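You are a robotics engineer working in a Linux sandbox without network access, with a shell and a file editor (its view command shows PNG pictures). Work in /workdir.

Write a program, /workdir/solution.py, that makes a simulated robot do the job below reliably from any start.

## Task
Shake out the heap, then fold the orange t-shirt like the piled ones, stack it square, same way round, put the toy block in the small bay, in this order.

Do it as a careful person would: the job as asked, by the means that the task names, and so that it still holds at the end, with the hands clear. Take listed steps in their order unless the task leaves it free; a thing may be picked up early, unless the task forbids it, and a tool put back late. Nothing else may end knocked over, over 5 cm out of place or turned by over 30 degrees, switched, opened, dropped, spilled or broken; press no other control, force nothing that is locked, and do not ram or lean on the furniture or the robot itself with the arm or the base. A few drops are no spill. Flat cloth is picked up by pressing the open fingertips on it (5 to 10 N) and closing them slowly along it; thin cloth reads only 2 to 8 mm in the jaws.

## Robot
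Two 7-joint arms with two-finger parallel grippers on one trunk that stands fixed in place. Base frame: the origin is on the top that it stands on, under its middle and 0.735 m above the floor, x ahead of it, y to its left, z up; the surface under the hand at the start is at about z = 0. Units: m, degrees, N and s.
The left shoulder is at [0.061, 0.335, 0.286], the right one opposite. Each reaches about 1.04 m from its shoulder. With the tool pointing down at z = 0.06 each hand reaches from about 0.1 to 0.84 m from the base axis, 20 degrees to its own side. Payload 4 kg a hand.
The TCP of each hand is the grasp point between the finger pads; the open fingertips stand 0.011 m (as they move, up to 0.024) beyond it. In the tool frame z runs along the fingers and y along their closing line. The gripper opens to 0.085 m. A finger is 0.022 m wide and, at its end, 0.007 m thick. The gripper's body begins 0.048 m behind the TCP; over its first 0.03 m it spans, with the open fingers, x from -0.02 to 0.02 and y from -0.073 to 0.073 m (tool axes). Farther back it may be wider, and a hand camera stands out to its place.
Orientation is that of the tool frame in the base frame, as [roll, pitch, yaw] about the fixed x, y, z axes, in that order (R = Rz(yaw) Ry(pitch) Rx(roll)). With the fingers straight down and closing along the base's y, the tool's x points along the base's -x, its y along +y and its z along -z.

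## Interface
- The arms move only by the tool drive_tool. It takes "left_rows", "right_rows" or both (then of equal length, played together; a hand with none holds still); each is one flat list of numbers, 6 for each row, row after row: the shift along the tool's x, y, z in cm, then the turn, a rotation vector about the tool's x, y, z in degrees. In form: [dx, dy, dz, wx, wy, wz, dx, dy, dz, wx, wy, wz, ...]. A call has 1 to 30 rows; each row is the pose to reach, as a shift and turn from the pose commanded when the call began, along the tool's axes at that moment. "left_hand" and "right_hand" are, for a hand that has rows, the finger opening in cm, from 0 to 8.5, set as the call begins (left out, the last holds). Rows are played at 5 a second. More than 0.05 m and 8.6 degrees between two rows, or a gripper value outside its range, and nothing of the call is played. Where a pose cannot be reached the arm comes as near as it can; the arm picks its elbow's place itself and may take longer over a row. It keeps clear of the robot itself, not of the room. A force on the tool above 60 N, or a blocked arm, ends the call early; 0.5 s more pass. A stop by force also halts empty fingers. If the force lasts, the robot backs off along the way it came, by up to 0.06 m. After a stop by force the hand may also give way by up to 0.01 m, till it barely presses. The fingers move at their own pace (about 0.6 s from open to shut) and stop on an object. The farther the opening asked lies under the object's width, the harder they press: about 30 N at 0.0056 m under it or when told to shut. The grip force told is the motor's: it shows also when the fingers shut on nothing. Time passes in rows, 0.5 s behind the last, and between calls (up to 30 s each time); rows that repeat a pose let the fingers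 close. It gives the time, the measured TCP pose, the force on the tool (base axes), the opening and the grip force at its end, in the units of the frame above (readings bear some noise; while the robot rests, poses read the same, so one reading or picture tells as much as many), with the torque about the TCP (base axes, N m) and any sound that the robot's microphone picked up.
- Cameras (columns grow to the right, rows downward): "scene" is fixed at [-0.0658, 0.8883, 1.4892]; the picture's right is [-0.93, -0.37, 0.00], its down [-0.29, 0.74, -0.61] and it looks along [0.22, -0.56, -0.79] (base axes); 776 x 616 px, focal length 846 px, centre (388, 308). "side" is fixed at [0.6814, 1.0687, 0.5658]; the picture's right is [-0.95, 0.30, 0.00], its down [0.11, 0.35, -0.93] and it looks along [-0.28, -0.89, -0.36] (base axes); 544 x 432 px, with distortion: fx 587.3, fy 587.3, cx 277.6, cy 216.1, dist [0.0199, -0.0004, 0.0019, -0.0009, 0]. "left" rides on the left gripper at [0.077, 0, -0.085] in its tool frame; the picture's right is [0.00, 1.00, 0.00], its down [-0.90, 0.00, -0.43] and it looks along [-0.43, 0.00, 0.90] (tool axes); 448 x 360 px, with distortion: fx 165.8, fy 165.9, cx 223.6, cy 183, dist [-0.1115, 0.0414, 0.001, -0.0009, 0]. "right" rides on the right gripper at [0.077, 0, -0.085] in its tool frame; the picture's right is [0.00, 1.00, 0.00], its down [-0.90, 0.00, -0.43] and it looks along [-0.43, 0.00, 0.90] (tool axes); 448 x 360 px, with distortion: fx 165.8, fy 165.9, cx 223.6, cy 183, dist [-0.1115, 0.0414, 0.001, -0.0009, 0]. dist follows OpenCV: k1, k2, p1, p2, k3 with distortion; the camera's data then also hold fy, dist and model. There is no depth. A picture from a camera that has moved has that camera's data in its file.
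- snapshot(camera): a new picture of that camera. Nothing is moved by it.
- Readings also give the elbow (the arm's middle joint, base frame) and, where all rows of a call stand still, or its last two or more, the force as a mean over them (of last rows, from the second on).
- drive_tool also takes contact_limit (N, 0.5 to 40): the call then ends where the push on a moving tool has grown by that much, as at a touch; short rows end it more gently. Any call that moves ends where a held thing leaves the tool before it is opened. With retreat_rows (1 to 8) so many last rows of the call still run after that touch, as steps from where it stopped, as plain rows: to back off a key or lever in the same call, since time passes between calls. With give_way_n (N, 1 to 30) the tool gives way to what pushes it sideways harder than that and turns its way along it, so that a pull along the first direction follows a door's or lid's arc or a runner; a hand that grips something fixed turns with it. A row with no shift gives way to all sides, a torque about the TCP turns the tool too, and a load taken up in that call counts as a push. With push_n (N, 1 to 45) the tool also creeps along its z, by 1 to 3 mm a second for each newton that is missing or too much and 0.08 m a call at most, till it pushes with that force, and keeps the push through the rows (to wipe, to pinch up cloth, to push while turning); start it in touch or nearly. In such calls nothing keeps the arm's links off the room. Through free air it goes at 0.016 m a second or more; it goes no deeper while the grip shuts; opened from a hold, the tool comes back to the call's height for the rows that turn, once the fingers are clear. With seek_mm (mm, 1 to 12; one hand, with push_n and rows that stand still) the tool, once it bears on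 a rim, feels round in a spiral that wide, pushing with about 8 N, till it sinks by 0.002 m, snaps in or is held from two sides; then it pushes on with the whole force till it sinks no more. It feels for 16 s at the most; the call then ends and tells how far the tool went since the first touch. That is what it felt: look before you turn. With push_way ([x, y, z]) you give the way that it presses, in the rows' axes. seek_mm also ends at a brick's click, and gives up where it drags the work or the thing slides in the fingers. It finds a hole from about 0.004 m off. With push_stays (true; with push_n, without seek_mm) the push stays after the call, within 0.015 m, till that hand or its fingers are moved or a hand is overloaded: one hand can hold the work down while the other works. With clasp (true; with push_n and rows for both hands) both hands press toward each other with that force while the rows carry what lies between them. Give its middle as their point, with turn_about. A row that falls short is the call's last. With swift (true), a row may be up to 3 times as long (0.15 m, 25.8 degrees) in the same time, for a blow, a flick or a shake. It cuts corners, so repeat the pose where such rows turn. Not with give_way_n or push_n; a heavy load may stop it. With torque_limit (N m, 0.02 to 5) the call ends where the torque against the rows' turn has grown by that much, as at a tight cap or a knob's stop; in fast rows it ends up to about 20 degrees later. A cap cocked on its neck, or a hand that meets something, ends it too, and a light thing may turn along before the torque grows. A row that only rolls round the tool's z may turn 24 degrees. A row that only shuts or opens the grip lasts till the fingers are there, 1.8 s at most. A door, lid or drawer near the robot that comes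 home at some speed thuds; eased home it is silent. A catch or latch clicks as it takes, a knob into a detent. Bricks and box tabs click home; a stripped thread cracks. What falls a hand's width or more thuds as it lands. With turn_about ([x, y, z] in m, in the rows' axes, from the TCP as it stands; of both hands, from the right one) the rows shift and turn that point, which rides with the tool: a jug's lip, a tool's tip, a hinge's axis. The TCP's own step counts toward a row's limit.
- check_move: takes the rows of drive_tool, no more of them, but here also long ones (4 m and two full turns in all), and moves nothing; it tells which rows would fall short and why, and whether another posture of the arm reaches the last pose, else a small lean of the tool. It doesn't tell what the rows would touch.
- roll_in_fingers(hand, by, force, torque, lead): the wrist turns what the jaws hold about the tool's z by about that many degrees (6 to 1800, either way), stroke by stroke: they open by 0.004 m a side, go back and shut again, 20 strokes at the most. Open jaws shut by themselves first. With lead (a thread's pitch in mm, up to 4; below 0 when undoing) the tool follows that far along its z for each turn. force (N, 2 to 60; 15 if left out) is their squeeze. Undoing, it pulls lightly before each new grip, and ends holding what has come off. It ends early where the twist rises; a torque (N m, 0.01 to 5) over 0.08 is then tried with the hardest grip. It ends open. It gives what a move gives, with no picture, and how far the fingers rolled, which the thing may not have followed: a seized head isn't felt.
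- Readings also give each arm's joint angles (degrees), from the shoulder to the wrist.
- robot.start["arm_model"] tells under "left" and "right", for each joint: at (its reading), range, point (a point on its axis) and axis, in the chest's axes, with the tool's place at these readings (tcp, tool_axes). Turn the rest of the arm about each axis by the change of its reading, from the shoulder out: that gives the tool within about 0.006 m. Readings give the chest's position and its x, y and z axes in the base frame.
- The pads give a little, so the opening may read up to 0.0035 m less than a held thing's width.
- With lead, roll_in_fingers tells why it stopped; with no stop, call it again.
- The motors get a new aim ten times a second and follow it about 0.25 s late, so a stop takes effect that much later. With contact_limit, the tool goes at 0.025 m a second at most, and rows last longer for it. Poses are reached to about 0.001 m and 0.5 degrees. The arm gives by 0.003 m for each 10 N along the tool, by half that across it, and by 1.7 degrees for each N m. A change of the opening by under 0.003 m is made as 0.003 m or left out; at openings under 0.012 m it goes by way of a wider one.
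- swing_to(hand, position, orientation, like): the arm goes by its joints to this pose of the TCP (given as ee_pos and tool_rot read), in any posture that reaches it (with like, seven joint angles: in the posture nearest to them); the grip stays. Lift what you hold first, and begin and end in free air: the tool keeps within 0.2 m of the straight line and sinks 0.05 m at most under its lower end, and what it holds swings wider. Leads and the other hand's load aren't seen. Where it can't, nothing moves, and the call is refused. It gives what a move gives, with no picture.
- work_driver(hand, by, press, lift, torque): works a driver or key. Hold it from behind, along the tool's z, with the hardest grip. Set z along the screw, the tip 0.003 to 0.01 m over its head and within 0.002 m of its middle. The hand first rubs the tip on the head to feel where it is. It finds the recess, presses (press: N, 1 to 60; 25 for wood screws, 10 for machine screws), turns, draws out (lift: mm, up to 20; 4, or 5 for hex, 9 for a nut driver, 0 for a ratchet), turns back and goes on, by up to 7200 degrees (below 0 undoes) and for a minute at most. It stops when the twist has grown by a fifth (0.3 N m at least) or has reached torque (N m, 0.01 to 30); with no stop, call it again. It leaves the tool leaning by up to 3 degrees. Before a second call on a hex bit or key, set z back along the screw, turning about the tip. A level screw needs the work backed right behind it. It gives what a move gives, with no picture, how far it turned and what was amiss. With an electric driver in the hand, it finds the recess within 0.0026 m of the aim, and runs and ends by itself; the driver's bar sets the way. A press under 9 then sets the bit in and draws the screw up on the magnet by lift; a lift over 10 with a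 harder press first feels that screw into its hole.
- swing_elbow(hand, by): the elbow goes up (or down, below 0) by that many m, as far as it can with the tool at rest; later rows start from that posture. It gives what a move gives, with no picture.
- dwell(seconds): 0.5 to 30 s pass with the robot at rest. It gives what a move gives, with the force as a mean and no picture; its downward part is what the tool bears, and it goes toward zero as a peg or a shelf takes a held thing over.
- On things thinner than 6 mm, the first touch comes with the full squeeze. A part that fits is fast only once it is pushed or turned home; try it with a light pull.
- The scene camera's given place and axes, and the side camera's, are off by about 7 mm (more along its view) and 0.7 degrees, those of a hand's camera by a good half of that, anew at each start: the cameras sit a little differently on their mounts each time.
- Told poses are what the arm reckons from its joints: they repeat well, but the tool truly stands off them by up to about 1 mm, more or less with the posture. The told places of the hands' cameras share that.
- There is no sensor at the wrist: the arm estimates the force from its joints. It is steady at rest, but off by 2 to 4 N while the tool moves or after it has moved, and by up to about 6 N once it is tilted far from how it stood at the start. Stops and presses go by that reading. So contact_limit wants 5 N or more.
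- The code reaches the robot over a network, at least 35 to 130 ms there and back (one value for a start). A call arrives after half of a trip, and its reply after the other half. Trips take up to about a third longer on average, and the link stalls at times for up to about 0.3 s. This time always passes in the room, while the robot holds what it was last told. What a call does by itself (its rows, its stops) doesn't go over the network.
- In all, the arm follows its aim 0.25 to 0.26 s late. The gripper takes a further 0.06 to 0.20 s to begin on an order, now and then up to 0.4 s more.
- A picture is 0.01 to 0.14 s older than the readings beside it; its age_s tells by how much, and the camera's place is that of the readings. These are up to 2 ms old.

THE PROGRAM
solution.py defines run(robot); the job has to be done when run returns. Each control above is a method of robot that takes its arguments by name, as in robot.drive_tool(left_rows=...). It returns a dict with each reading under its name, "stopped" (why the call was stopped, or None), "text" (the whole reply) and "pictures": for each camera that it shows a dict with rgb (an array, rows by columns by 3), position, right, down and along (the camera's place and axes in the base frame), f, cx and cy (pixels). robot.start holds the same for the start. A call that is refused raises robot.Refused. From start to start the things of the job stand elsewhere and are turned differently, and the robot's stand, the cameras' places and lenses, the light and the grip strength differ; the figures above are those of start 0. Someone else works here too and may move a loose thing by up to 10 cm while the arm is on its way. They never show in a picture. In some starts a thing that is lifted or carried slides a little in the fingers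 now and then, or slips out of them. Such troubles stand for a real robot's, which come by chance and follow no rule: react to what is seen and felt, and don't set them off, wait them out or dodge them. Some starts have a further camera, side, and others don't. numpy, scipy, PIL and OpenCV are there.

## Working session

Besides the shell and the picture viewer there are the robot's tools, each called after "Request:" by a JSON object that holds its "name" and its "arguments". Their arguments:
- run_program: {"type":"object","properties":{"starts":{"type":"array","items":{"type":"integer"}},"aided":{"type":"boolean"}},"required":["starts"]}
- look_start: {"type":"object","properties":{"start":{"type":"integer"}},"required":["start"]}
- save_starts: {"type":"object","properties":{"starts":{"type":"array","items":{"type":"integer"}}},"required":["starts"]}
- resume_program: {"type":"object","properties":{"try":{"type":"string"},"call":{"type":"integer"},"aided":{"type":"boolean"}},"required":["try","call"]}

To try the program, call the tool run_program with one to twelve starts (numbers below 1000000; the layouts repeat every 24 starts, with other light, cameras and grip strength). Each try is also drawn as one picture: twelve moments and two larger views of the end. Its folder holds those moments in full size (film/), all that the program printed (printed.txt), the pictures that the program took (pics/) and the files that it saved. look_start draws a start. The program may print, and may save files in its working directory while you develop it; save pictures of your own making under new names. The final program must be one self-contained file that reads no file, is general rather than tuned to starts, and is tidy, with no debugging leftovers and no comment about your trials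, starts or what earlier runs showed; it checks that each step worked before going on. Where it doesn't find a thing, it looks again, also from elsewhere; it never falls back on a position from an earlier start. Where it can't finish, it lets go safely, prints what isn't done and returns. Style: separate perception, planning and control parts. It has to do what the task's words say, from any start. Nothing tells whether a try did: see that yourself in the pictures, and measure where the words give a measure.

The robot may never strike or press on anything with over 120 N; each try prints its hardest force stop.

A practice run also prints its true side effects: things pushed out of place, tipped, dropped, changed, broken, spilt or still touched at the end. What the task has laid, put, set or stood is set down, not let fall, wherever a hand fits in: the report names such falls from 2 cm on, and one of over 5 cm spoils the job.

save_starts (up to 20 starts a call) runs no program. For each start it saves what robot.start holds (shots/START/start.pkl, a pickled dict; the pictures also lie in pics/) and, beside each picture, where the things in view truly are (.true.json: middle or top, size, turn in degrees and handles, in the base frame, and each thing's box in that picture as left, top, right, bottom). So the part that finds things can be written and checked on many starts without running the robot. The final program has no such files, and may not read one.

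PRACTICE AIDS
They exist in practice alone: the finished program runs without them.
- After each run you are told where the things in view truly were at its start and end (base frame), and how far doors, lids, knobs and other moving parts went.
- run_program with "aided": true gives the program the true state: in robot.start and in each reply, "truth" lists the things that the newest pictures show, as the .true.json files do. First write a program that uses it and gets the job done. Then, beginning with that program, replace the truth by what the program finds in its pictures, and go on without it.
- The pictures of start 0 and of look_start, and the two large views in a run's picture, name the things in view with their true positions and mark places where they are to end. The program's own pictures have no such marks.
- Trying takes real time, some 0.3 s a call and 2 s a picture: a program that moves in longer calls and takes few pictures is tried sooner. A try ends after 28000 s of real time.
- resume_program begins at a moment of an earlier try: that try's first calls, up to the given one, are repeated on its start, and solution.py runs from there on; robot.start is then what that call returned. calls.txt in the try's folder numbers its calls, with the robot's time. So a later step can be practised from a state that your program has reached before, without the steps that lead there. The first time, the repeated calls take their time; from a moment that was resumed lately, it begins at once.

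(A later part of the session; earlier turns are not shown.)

```bash
cd /workdir && sed -n 1,520p solution.py
```

```text
"""Shake out a t-shirt, fold it, stack it on the pile and put the toy block away.

Parts: geometry, perception (pictures -> places), planning (places -> hand paths),
control (paths -> robot calls) and the job itself. Units are m and degrees.
"""
import contextlib
import itertools
import math
from collections import namedtuple

import cv2
import numpy as np
from scipy.spatial.transform import Rotation

HANDS = ("left", "right")
SIDE = {"left": 1, "right": -1}


class Setback(Exception):
    """A step did not work."""


# ---------------------------------------------------------------- geometry

def unit(heading):
    return np.array([math.cos(math.radians(heading)), math.sin(math.radians(heading))])


def heading_of(vector):
    return math.degrees(math.atan2(vector[1], vector[0]))


def wrap(angle):
    return (angle + 180) % 360 - 180


class Frame:
    """A place on the table with a heading: 'ahead' runs along it, 'left' across it."""

    def __init__(self, origin, heading):
        self.origin, self.heading = np.array(origin[:2], float), heading
        self.axes = np.array([unit(heading), unit(heading + 90)])

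    def at(self, ahead, left=0.0):
        return self.origin + ahead * self.axes[0] + left * self.axes[1]

    def local(self, points):
        return (np.asarray(points)[..., :2] - self.origin) @ self.axes.T


class Box(Frame):
    """A rectangle about its middle, 'length' along the heading."""

    def __init__(self, origin, heading, length, width):
        super().__init__(origin, heading)
        self.length, self.width = length, width

    def corners(self):
        return np.array([self.at(a * self.length / 2, b * self.width / 2)
                         for a, b in ((1, 1), (1, -1), (-1, -1), (-1, 1))])

    def contains(self, points, margin=0.0):
        return (abs(self.local(points)) < (self.length / 2 + margin, self.width / 2 + margin)).all(-1)

    def facing(self, heading):
        """The same rectangle, described from the side nearest to this heading."""
        quarters = round(wrap(heading - self.heading) / 90)
        size = (self.width, self.length) if quarters % 2 else (self.length, self.width)
        return Box(self.origin, wrap(self.heading + 90 * quarters), *size)


# -------------------------------------------------------------- perception

# Colours as ranges of log(red/green) and log(green/blue), with the table top as white.
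ORANGE = ((0.36, 1.4), (0.36, 1.4))
TEAL = ((-0.9, -0.36), (-0.06, 0.14))
TRAY_WOOD = ((0.04, 0.24), (0.13, 0.45))
BLOCK_WOOD = ((0.12, 1.5), (0.14, 0.6))
TABLE_GREY = ((-0.07, 0.07), (-0.08, 0.09))
PACKETS = (((0.6, 1.4), (-0.1, 0.25)), ((0.03, 0.27), (0.58, 1.3)),
           ((-0.8, -0.35), (0.2, 0.45)), ((-0.6, -0.25), (-0.5, -0.25)))
LETTER_RED = 0.29

PILE_TOP, TRAY_RIM, BLOCK_SIZE, PACKET_MIDDLE = 0.047, 0.018, 0.04, 0.03
BODY_WIDTH, SHOULDER_GRIP = 0.315, 0.11


class View:
    """One picture, balanced to the table's white, to be read at points of the base frame."""

    def __init__(self, picture, opening=None, offset=(0, 0, 0)):
        self.camera, self.on_hand = picture, opening is not None
        self.axes = np.array([picture[name] for name in ("right", "down", "along")], float)
        self.position = picture["position"] + offset @ self.axes
        image = cv2.GaussianBlur(picture["rgb"].astype(np.float32), (0, 0), 0.7) + 4
        self.clear = np.ones(image.shape[:2], np.float32)
        if opening is not None:
            row, column = np.indices(self.clear.shape)
            below = row - picture["cy"] - 5
            self.clear[(below > 0) & (abs(column - picture["cx"]) < 22 + 700 * opening + 1.25 * below)] = 0
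        pixels = image[self.clear > 0][::7]
        light = pixels.mean(1)
        pale = (np.ptp(pixels, axis=1) < 0.3 * pixels.max(1)) & (light > np.percentile(light, 45))
        self.image = image / np.median(pixels[pale] if pale.any() else pixels, axis=0)

    def project(self, points):
        camera, rays = self.camera, (points - self.position) @ self.axes.T
        depth = np.maximum(rays[..., 2], 1e-3)
        x, y = rays[..., 0] / depth, rays[..., 1] / depth
        k1, k2, p1, p2, k3 = camera.get("dist", np.zeros(5))
        r2 = np.minimum(x * x + y * y, 25)
        gain = 1 + r2 * (k1 + r2 * (k2 + r2 * k3))
        x, y = (x * gain + 2 * p1 * x * y + p2 * (r2 + 2 * x * x),
                y * gain + 2 * p2 * x * y + p1 * (r2 + 2 * y * y))
        return (np.clip(camera["cx"] + camera["f"] * x, -9, 9999).astype(np.float32),
                np.clip(camera["cy"] + camera.get("fy", camera["f"]) * y, -9, 9999).astype(np.float32))


def mount_offset(view, tcp, tool):
    """How far a hand's camera sits off its told place, in its own axes, judged by the wide open fingers."""
    face, inside, end = 0.0128, 0.0425, -0.0277
    along, across = end + np.linspace(0.0012, 0.028, 9), inside + np.array([0.001, 0.003, 0.005])
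    light = list(itertools.product([face], across, along))
    dark = [*itertools.product(face - np.array([0.0015, 0.005]), [inside], along),
            *itertools.product([face], across, (end - 0.001, end - 0.003))]
    marks = np.vstack([np.multiply(light + dark, (1, sign, 1)) for sign in (1, -1)])
    pattern = np.tile([1] * len(light) + [-1] * len(dark), 2)
    pattern = (pattern - pattern.mean()) / pattern.std()
    grey, offset = np.log(view.image.mean(2)), np.zeros(3)
    for step, count in ((0.0015, 10), (0.0003, 6)):
        offsets = offset + step * np.array(list(itertools.product(range(-count, count + 1), repeat=3)))
        seen = cv2.remap(grey, *view.project(tcp + (marks - offsets[:, None]) @ tool.T), cv2.INTER_LINEAR)
        match = (seen * pattern).mean(1) / (seen.std(1) + 0.02)
        offset = offsets[match.argmax()]
    return view.axes @ tool @ offset * (match.max() > 0.7)


class Grid:
    """Square cells over a box on the table; rows run ahead and columns to the left."""

    def __init__(self, box, cell):
        self.box, self.cell = box, cell
        ahead, left = np.meshgrid(np.arange(-box.length / 2, box.length / 2, cell),
                                  np.arange(-box.width / 2, box.width / 2, cell), indexing="ij")
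        self.points = box.origin + np.dstack([ahead, left]) @ box.axes

    def index(self, points):
        cells = (self.box.local(points) + (self.box.length / 2, self.box.width / 2)) / self.cell
        cells = np.clip(np.rint(cells).astype(int), 0, np.array(self.points.shape[:2]) - 1)
        return cells[..., 0], cells[..., 1]

    def disc(self, radius):
        size = 2 * round(radius / self.cell) + 1
        return cv2.getStructuringElement(cv2.MORPH_ELLIPSE, (size, size))

    def morph(self, mask, operation, radius):
        return cv2.morphologyEx(mask.astype(np.uint8), operation, self.disc(radius)) > 0

    def around(self, mask, width):
        return self.morph(mask, cv2.MORPH_DILATE, width) & ~self.morph(mask, cv2.MORPH_DILATE, 0.012)

    def blobs(self, mask, smallest, largest=10.0):
        """The connected parts of a mask with an area in this range, the largest first."""
        count, labels, stats, _ = cv2.connectedComponentsWithStats(mask.astype(np.uint8))
        areas = stats[:, cv2.CC_STAT_AREA] * self.cell ** 2
        return [labels == k for k in sorted(range(1, count), key=lambda k: -areas[k])
                if smallest <= areas[k] <= largest]

    def outline(self, mask):
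        contours, _ = cv2.findContours(mask.astype(np.uint8), cv2.RETR_EXTERNAL, cv2.CHAIN_APPROX_NONE)
        cells = max(contours, key=len)[:, 0]
        return self.points[cells[:, 1], cells[:, 0]]


class Plan:
    """What a view shows of a level plane, seen from straight above."""

    def __init__(self, view, grid, height):
        u, v = view.project(np.dstack([grid.points, np.full(grid.points.shape[:2], height)]))
        self.seen = cv2.remap(view.clear, u, v, cv2.INTER_LINEAR) > 0.99
        colour = np.log(cv2.remap(view.image, u, v, cv2.INTER_LINEAR, borderValue=(1, 1, 1)))
        self.red, self.yellow = colour[..., 0] - colour[..., 1], colour[..., 1] - colour[..., 2]
        self.light = np.exp(colour.max(2))

    def coloured(self, colour):
        (red_low, red_high), (yellow_low, yellow_high) = colour
        return ((self.red > red_low) & (self.red < red_high)
                & (self.yellow > yellow_low) & (self.yellow < yellow_high) & (self.light > 0.1))

    def bare(self):
        return self.coloured(TABLE_GREY) & (self.light > 0.42)


TABLE_GRID = Grid(Box((0.45, 0), 0, 1.2, 1.9), 0.004)


def agreed(plans, masks):
    """The cells that are set in every plan that sees them: tall things lose their smear."""
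    seen = np.any([plan.seen for plan in plans], axis=0)
    return seen & np.all([mask | ~plan.seen for plan, mask in zip(plans, masks)], axis=0)


def bounding_box(points):
    middle, size, angle = cv2.minAreaRect(points.astype(np.float32))
    return Box(middle, angle, *size)


def edge(points, frame, start, end):
    """The line (offset, slope) that bounds the points ahead of the frame, over a stretch across it."""
    ahead, left = frame.local(points).T
    stations = np.linspace(start, end, 13)
    near = [ahead[abs(left - station) < 0.004] for station in stations]
    if sum(len(part) > 0 for part in near) < 7:
        raise Setback("an edge is not in sight")
    across, reach = np.array([(station, part.max()) for station, part in zip(stations, near) if len(part)]).T
    first, second = np.triu_indices(len(across), 3)
    slope = np.median((reach[second] - reach[first]) / (across[second] - across[first]))
    return np.median(reach - slope * across), slope


def fitted_box(points, heading):
    """The rectangle through the middle stretches of an outline's four sides."""
    box = bounding_box(points).facing(heading)
    for _ in range(2):
        spans = (0.36 * box.width, 0.36 * box.length) * 2
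        sides = [edge(points, Frame(box.origin, box.heading + 90 * k), -span, span) for k, span in enumerate(spans)]
        (front, left, back, right), slopes = np.array(sides).T
        turn = math.degrees(math.atan(np.average(slopes, weights=np.square(spans))))
        box = Box(box.at((front - back) / 2, (left - right) / 2), box.heading - turn, front + back, left + right)
    return box


def find_back_wall(views):
    """The row of packets along the back wall, as a frame that faces the wall."""
    spots = []
    for view in views:
        plan = Plan(view, TABLE_GRID, PACKET_MIDDLE)
        for colour in PACKETS:
            mask = TABLE_GRID.morph(plan.coloured(colour) & (plan.light > 0.3), cv2.MORPH_OPEN, 0.008)
            spots += [TABLE_GRID.points[blob].mean(0) for blob in TABLE_GRID.blobs(mask, 0.0009, 0.009)]
    spots = np.array([spot for spot in spots if spot[0] > 0.25])
    best = spots[:0]
    for one, other in itertools.combinations(spots, 2):
        if np.linalg.norm(one - other) > 0.15:
            row = spots[abs(Frame(one, heading_of(other - one)).local(spots)[:, 1]) < 0.02]
            best = max(best, row, key=len)
    if len(best) < 3:
        return None
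    normal = np.linalg.svd(best - best.mean(0))[2][1]
    return Frame(best.mean(0), heading_of(normal * np.sign(normal @ best.mean(0))))


def spot(views, colour, ground):
    """Roughly where cloth of this colour lies on that ground, even if it is partly hidden."""
    spots = []
    for view in views:
        plan = Plan(view, TABLE_GRID, 0.04)
        for blob in TABLE_GRID.blobs(TABLE_GRID.morph(plan.coloured(colour) & plan.seen, cv2.MORPH_OPEN, 0.008), 0.004):
            share = plan.coloured(ground)[TABLE_GRID.around(blob, 0.06) & plan.seen].mean()
            if share > 0.2:
                spots.append((share * blob.sum(), TABLE_GRID.points[blob].mean(0)))
    return max(spots, key=lambda item: item[0])[1] if spots else None


def find_cloth(views, grid, height):
    """The cells that the orange shirt covers."""
    plans = [Plan(view, grid, height) for view in views]
    mask = grid.morph(agreed(plans, [plan.coloured(ORANGE) for plan in plans]), cv2.MORPH_CLOSE, 0.004)
    blobs = grid.blobs(mask, 0.012)
    return blobs[0] if blobs else None


def collar_strength(view, box, height):
    """How much seam shows in the middle of the box's front end."""
    grid = Grid(Box(box.at(box.length / 2 - 0.045), box.heading, 0.05, 0.09), 0.002)
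    light = np.log(Plan(view, grid, height).light)
    return np.abs(cv2.GaussianBlur(light, (0, 0), 1) - cv2.GaussianBlur(light, (0, 0), 4)).mean()


def find_pile(view):
    """The top shirt of the pile, heading for its collar, if the view shows all of it."""
    plan = Plan(view, TABLE_GRID, PILE_TOP)
    for blob in TABLE_GRID.blobs(plan.coloured(TEAL) & plan.seen, 0.02, 0.07):
        rim = TABLE_GRID.morph(blob, cv2.MORPH_DILATE, 0.036) & ~blob
        if plan.seen[rim].all() and plan.coloured(TRAY_WOOD)[rim].mean() > 0.2:
            grid = Grid(Box(TABLE_GRID.points[blob].mean(0), 0, 0.4, 0.4), 0.002)
            points = grid.outline(grid.blobs(Plan(view, grid, PILE_TOP - 0.008).coloured(TEAL), 0)[0])
            rough = bounding_box(points)
            pile = fitted_box(points, rough.heading + (0 if rough.length > rough.width else 90))
            return max(pile, pile.facing(pile.heading + 180), key=lambda box: collar_strength(view, box, PILE_TOP))
    return None


def find_tray(view, pile):
    """The tray that the pile lies in, heading for its small bay."""
    grid = Grid(Box(pile.origin, pile.heading, 0.56, 0.4), 0.002)
    plan = Plan(view, grid, TRAY_RIM)
    mask = grid.morph(plan.coloured(TRAY_WOOD) | plan.coloured(TEAL) | plan.coloured(ORANGE), cv2.MORPH_CLOSE, 0.012)
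    blobs = grid.blobs(grid.morph(mask, cv2.MORPH_OPEN, 0.01), 0.05)
    if not blobs:
        raise Setback("the tray is not in sight")
    tray = fitted_box(grid.outline(blobs[0]), pile.heading)
    return tray.facing(heading_of(tray.origin - pile.origin))


def block_colour(view, grid, height, tray):
    """The cells that show the block's wood, leaving out those in line with the tray."""
    plan = Plan(view, grid, height)
    mask = plan.coloured(BLOCK_WOOD) & plan.seen
    if tray:
        eye, above = view.position[:2], view.position[2]
        mask &= ~tray.contains(eye + (grid.points - eye) * (above - TRAY_RIM) / (above - height), 0.005)
    return plan, mask


def block_outline(view, near, tray):
    """The block's square, from what is wood both at the height of its top and at its foot, if it has that size."""
    grid = Grid(Box(near, 0, 0.14, 0.14), 0.001)
    (_, top), (low, foot) = (block_colour(view, grid, height, tray) for height in (BLOCK_SIZE, 0.004))
    mask = grid.morph(top & (foot | ~low.seen), cv2.MORPH_CLOSE, 0.003)
    boxes = (bounding_box(grid.outline(blob)) for blob in grid.blobs(grid.morph(mask, cv2.MORPH_OPEN, 0.003), 0.0005))
    return next((box for box in boxes if all(0.5 < side / BLOCK_SIZE < 1.25 for side in (box.length, box.width))), None)


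def find_block(views, wall, tray):
    """The toy block, plain wood with a red letter on the bare table, from the view that sees it most steeply."""
    sightings = []
    for view in views:
        plan, mask = block_colour(view, TABLE_GRID, BLOCK_SIZE, tray)
        for blob in TABLE_GRID.blobs(TABLE_GRID.morph(mask, cv2.MORPH_OPEN, 0.008), 0.0009, 0.005):
            middle, rim = TABLE_GRID.points[blob].mean(0), TABLE_GRID.around(blob, 0.03)
            wood, letter = np.percentile(plan.red[blob], (10, 90))
            alone = plan.bare()[rim].mean() > (0.4 if tray else 0.55) and plan.coloured(ORANGE)[rim].mean() < 0.15
            if wood < LETTER_RED < letter and alone and wall.local(middle)[0] < -0.08:
                sightings.append((np.linalg.norm(view.position[:2] - middle) / view.position[2], view, middle))
    boxes = (block_outline(view, middle, tray) for _, view, middle in sorted(sightings, key=lambda item: item[0]))
    return next(filter(None, boxes), None)


def block_is_in(view, bay):
    grid = Grid(Box(bay.origin, bay.heading, 0.044, 0.21), 0.002)
    plan = Plan(view, grid, BLOCK_SIZE)
    return ((plan.red > LETTER_RED) & plan.seen).sum() * grid.cell ** 2 > 0.00025


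def free_room(views, cloth, solids):
    """For each cell of the table, how far it is to the nearest thing that is not the shirt."""
    plans = [Plan(view, TABLE_GRID, 0.0) for view in views]
    taken = agreed(plans, [~plan.bare() & ~plan.coloured(ORANGE) for plan in plans])
    taken &= ~TABLE_GRID.morph(cloth, cv2.MORPH_DILATE, 0.03)
    taken = TABLE_GRID.morph(taken, cv2.MORPH_OPEN, 0.008)
    for box in solids:
        taken |= box.contains(TABLE_GRID.points)
    return cv2.distanceTransform((~taken).astype(np.uint8), cv2.DIST_L2, 5) * TABLE_GRID.cell


def cloth_outline(views, near, height):
    grid = Grid(Box(near, 0, 0.84, 0.84), 0.002)
    mask = find_cloth(views, grid, height)
    if mask is None:
        raise Setback("the shirt is not in sight")
    return grid.outline(mask)


def tip_of(outline, heading, near=None):
    """The point of an outline, or of its part near a place, that sticks out farthest along a heading."""
    points = outline if near is None else outline[np.linalg.norm(outline - near, axis=1) < 0.03]
    if not len(points):
        raise Setback("a sleeve is not where it was")
    reach = points @ unit(heading)
    return points[reach > reach.max() - 0.003].mean(0)


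def find_sleeves(views, near, heading):
    """The two corners that stick out of the heap farthest from each other, each seen from its own side."""
    hull = cv2.convexHull(cloth_outline(views.values(), near, 0.005).astype(np.float32))[:, 0]
    spans = np.linalg.norm(hull[:, None] - hull, axis=2)
    left = max(np.unravel_index(spans.argmax(), spans.shape), key=lambda k: hull[k] @ unit(heading + 90))
    far = hull[spans[left] > spans.max() - 0.015]
    across = heading_of(hull[left] - far.mean(0))
    corners = {"left": (across, hull[left]), "right": (across + 153, far[(far @ unit(across + 90)).argmax()])}
    tips = {}
    for hand, (outward, corner) in corners.items():
        in_sight = Plan(views[hand], Grid(Box(corner, 0, 0.06, 0.06), 0.01), 0.0).seen.all()
        tips[hand] = tip_of(cloth_outline([views[hand]] if in_sight else views.values(), near, 0.003), outward, corner)
    return tips


def flap_edge(view, crease, left):
    """Where the shoulder seam of a flap that lies folded over a crease shows as a dark line, if it does."""
    grid = Grid(Box(crease.at(0.09, left), crease.heading, 0.2, 0.07), 0.001)
    light = np.log(Plan(view, grid, 0.005).light)
    dark = np.clip(cv2.GaussianBlur(light, (0, 0), 6) - cv2.GaussianBlur(light, (0, 0), 1.2), -0.06, 0.06)
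    depth, slope, across = np.meshgrid(np.arange(0.055, 0.13, 0.001), np.arange(0.15, 0.75, 0.05),
                                       np.linspace(-0.03, 0.03, 31), indexing="ij")
    lines = crease.origin + np.stack([depth - slope * across * np.sign(left), left + across], -1) @ crease.axes
    darkness = dark[grid.index(lines)].mean(2).max(1)
    return crease.at(depth[darkness.argmax(), 0, 0], left) if darkness.max() > 0.03 else None


def find_seams(views, crease):
    """Both shoulder seams of a shirt whose top lies folded over a crease, if both show."""
    seams = {hand: flap_edge(views[hand], crease, 0.01 + SHOULDER_GRIP * SIDE[hand]) for hand in HANDS}
    return None if any(seam is None for seam in seams.values()) else seams


class Shape:
    """An outline, measured in a frame."""

    def __init__(self, outline, frame):
        self.frame, self.local = frame, frame.local(outline)

    def reach(self, axis, sign, station):
        near = self.local[abs(self.local[:, 1 - axis] - station) < 0.006, axis] * sign
        if not len(near):
            raise Setback("the shirt is out of shape")
        return sign * near.max()

    def end(self, sign, left):
        """Where the outline's front (+1) or back (-1) end is, at a place across it."""
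        return self.reach(0, sign, left)

    def side(self, sign, ahead):
        """Where the outline's left (+1) or right (-1) side is, at a place along it."""
        return self.reach(1, sign, ahead)

    def hem_corner(self, sign):
        return np.array([-0.022, self.side(sign, -0.025)])

    def cuff(self, sign):
        """The outer end of a sleeve."""
        upper = self.local[self.local[:, 0] < self.local[:, 0].min() + 0.2]
        reach = upper[:, 1] * sign
        return np.array([upper[reach > reach.max() - 0.015, 0].mean(), sign * reach.max()])


class Sleeves(Shape):
    """A shirt that has been laid down, however well. Its frame stands between the cuffs and heads for the hem."""

    def __init__(self, outline, heading):
        self.tips = {hand: tip_of(outline, heading + 110 * SIDE[hand]) for hand in HANDS}
        across = self.tips["left"] - self.tips["right"]
        super().__init__(outline, Frame(self.tips["right"] + across / 2, heading_of(across) - 90))
        self.apart = np.linalg.norm(across) > 0.33 and abs(wrap(self.frame.heading - heading)) < 35
        body = self.local[abs(self.local[:, 1]) < 0.12, 0]
        self.shoulders_out = body.min() < -0.05 and body.max() > 0.18


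class Spread(Shape):
    """A shirt that lies spread out. Its frame stands mid-hem and heads from the collar to the hem."""

    def __init__(self, outline, heading):
        reach = Frame((0, 0), heading).local(outline)
        lower = reach[reach[:, 0] > reach[:, 0].max() - 0.15, 1]
        frame = Frame(Frame((0, 0), heading).at(reach[:, 0].max(), (lower.min() + lower.max()) / 2), heading)
        for _ in range(3):
            hem, hem_slope = edge(outline, frame, -0.11, 0.11)
            left, left_slope = edge(outline, Frame(frame.origin, frame.heading + 90), 0.04, 0.16)
            right, right_slope = edge(outline, Frame(frame.origin, frame.heading - 90), -0.16, -0.04)
            left, right = left + 0.1 * left_slope, right - 0.1 * right_slope
            turn = math.degrees(math.atan((2 * hem_slope + left_slope + right_slope) / 4))
            frame = Frame(frame.at(hem, (left - right) / 2), frame.heading - turn)
        super().__init__(outline, frame)
        self.width = left + right
        self.length, slope = edge(outline, Frame(frame.origin, frame.heading + 180), -0.11, 0.11)
        self.top = Frame(frame.at(-self.length), frame.heading - math.degrees(math.atan(slope)))

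    def is_even(self, sleeves, length):
        """Whether the body has its full width and at least this length, and lies square to the sleeves."""
        return (abs(self.width - BODY_WIDTH) < 0.03 and self.length > length
                and abs(wrap(self.frame.heading - sleeves.frame.heading)) < 12)

# ---------------------------------------------------------------- planning

# A pose is (x, y, z, heading, lean x, lean y): the lowest point of the shut fingertips, the side
# that the hand's camera is on, and how far the fingers point off the vertical in x and y.
SHOULDER = {"left": np.array([0.061, 0.335, 0.286]), "right": np.array([0.061, -0.335, 0.286])}
UPPER_ARM, FOREARM, WRIST_TO_TIP, TCP_TO_TIP = 0.4208, 0.3143, 0.3335, 0.024
HAND_BALLS = np.array([(0, 0, -0.01, 0.022), (0, 0, -0.048, 0.028), (0, 0.043, -0.085, 0.022),
                       (0, -0.043, -0.085, 0.022), (0, 0, -0.105, 0.05), (0, 0, -0.165, 0.045),
                       (0, 0, -0.225, 0.045), (0, 0, -0.28, 0.047), (0.085, 0, -0.122, 0.028),
                       (0.06, 0, -0.185, 0.04), (0, 0, -WRIST_TO_TIP, 0.058)])
RADII = np.r_[HAND_BALLS[:, 3], 0.045, 0.045, 0.045, 0.06, 0.047, 0.047, 0.047, 0.047]
BERTH = (RADII + 0.015 * (np.arange(len(RADII)) >= len(HAND_BALLS) - 1)).astype(np.float32)
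SWAY = 0.035 * np.r_[np.zeros(len(HAND_BALLS)), 0.25, 0.5, 0.75, 1, 0.8, 0.6, 0.4, 0.2]
STAND_BALLS = np.array([(0, 0, 0.03, 0.06), (0, 0.04, 0.08, 0.05), (0, -0.04, 0.08, 0.05)]
                       + [(0, 0, z, 0.035) for z in np.arange(0.15, 0.8, 0.07)]
                       + [(0.061, y, z, 0.065) for y in (0.335, -0.335) for z in (0.03, 0.11, 0.2, 0.29)])
STAND_FEET = (Box((0, 0), 0, 0.14, 0.18), *(Box(SHOULDER[hand], 0, 0.1, 0.1) for hand in HANDS))
SHELF_DEPTH, SHELF_UNDERSIDE, POLE_RADIUS = 0.185, 0.42, 0.06
BLOCK_GRIP, BLOCK_HOVER, BAY_FLOOR, BAY_INSET = 0.016, 0.13, 0.005, 0.041
LOOKOUTS = ((0.4, 0.05), (0.33, 0.3), (0.36, -0.18), (0.25, 0.12))
LEANS = np.array(list(itertools.product(range(-60, 61, 10), repeat=2)), float)
LEANS = LEANS[np.linalg.norm(LEANS, axis=1) <= 66]

Way = namedtuple("Way", "place z heading lean firm", defaults=((0, 0), (0, 0)))
Way.__doc__ = "A pose to pass, the lean it would like, and how firm that wish is across and along the closing line."
Beat = namedtuple("Beat", "ways grip pace hands", defaults=(None, 0.045, HANDS))
Beat.__doc__ = "Ways by hand, the finger opening set as it begins, the length of a row, and the hands at work."
Hold = namedtuple("Hold", "ahead left turn lean hanging")
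Hold.__doc__ = "How a hand takes a sleeve out of the heap: off its tip, turned and leaning; and its turn once it hangs."
SWIFT, FEEL, PRESS = 0.14, 0.008, -0.002
LEVEL, RIGID, MOST_STRAIN = (0, 40), (200, 200), 80

SLEEVE_HOLDS = {"left": Hold(-0.012, -0.002, 0, -15, 125), "right": Hold(0.007, -0.022, -114, 20, -90)}
SEAM_HEIGHT, SEAM_INSET = {"left": 0.005, "right": 0.006}, {"left": 0.009, "right": 0.013}
HANG_WIDTH, SHOULDER_LINE, DRAWN = 0.45, 0.384, 0.045
FOLD_WIDTH, HALF_DONE_WIDTH, SIDE_SLACK, HEM_TRAVEL = 0.175, 0.238, 0.016, 0.355
# How far the left (+1) and right (-1) creases lie from the shirt's middle, at the hem and at the shoulders.
CREASES = {1: (0.080, 0.084), -1: (0.085, 0.088)}
# Where the held end of the folded shirt is let go, from the middle of the pile's top.
STACK_AHEAD, STACK_LEFT, STACK_UP, STACK_LEAN = -0.081, 0.004, 0.01, 15
# Paths (onward, up) on which opened fingers leave the cloth.
LONG_STROKE = ((0, 0), (0.002, 0), (0.026, 0.004), (0.036, 0.05))
SIDE_STROKE = ((0, 0), (0.002, 0), (0.015, 0.014), (0.02, 0.05))
STACK_STROKE = ((0, 0), (0.002, 0), (0.02, 0.012), (0.03, 0.05))
# The table that the shirt and the hands need, (ahead, left) of the middle of the hem.
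SHIRT_RIM = ((0.02, 0), (0.02, 0.08), (0.02, 0.16), (-0.07, 0.18), (-0.14, 0.16), (-0.21, 0.2), (-0.3, 0.25),
             (-0.355, 0.255), (-0.42, 0.16), (-0.465, 0.115), (-0.475, 0.06), (-0.46, 0))
HANDS_RIM = ((-0.22, 0.27), (-0.26, 0.28), (-0.3, 0.3), (-0.265, -0.26))
```

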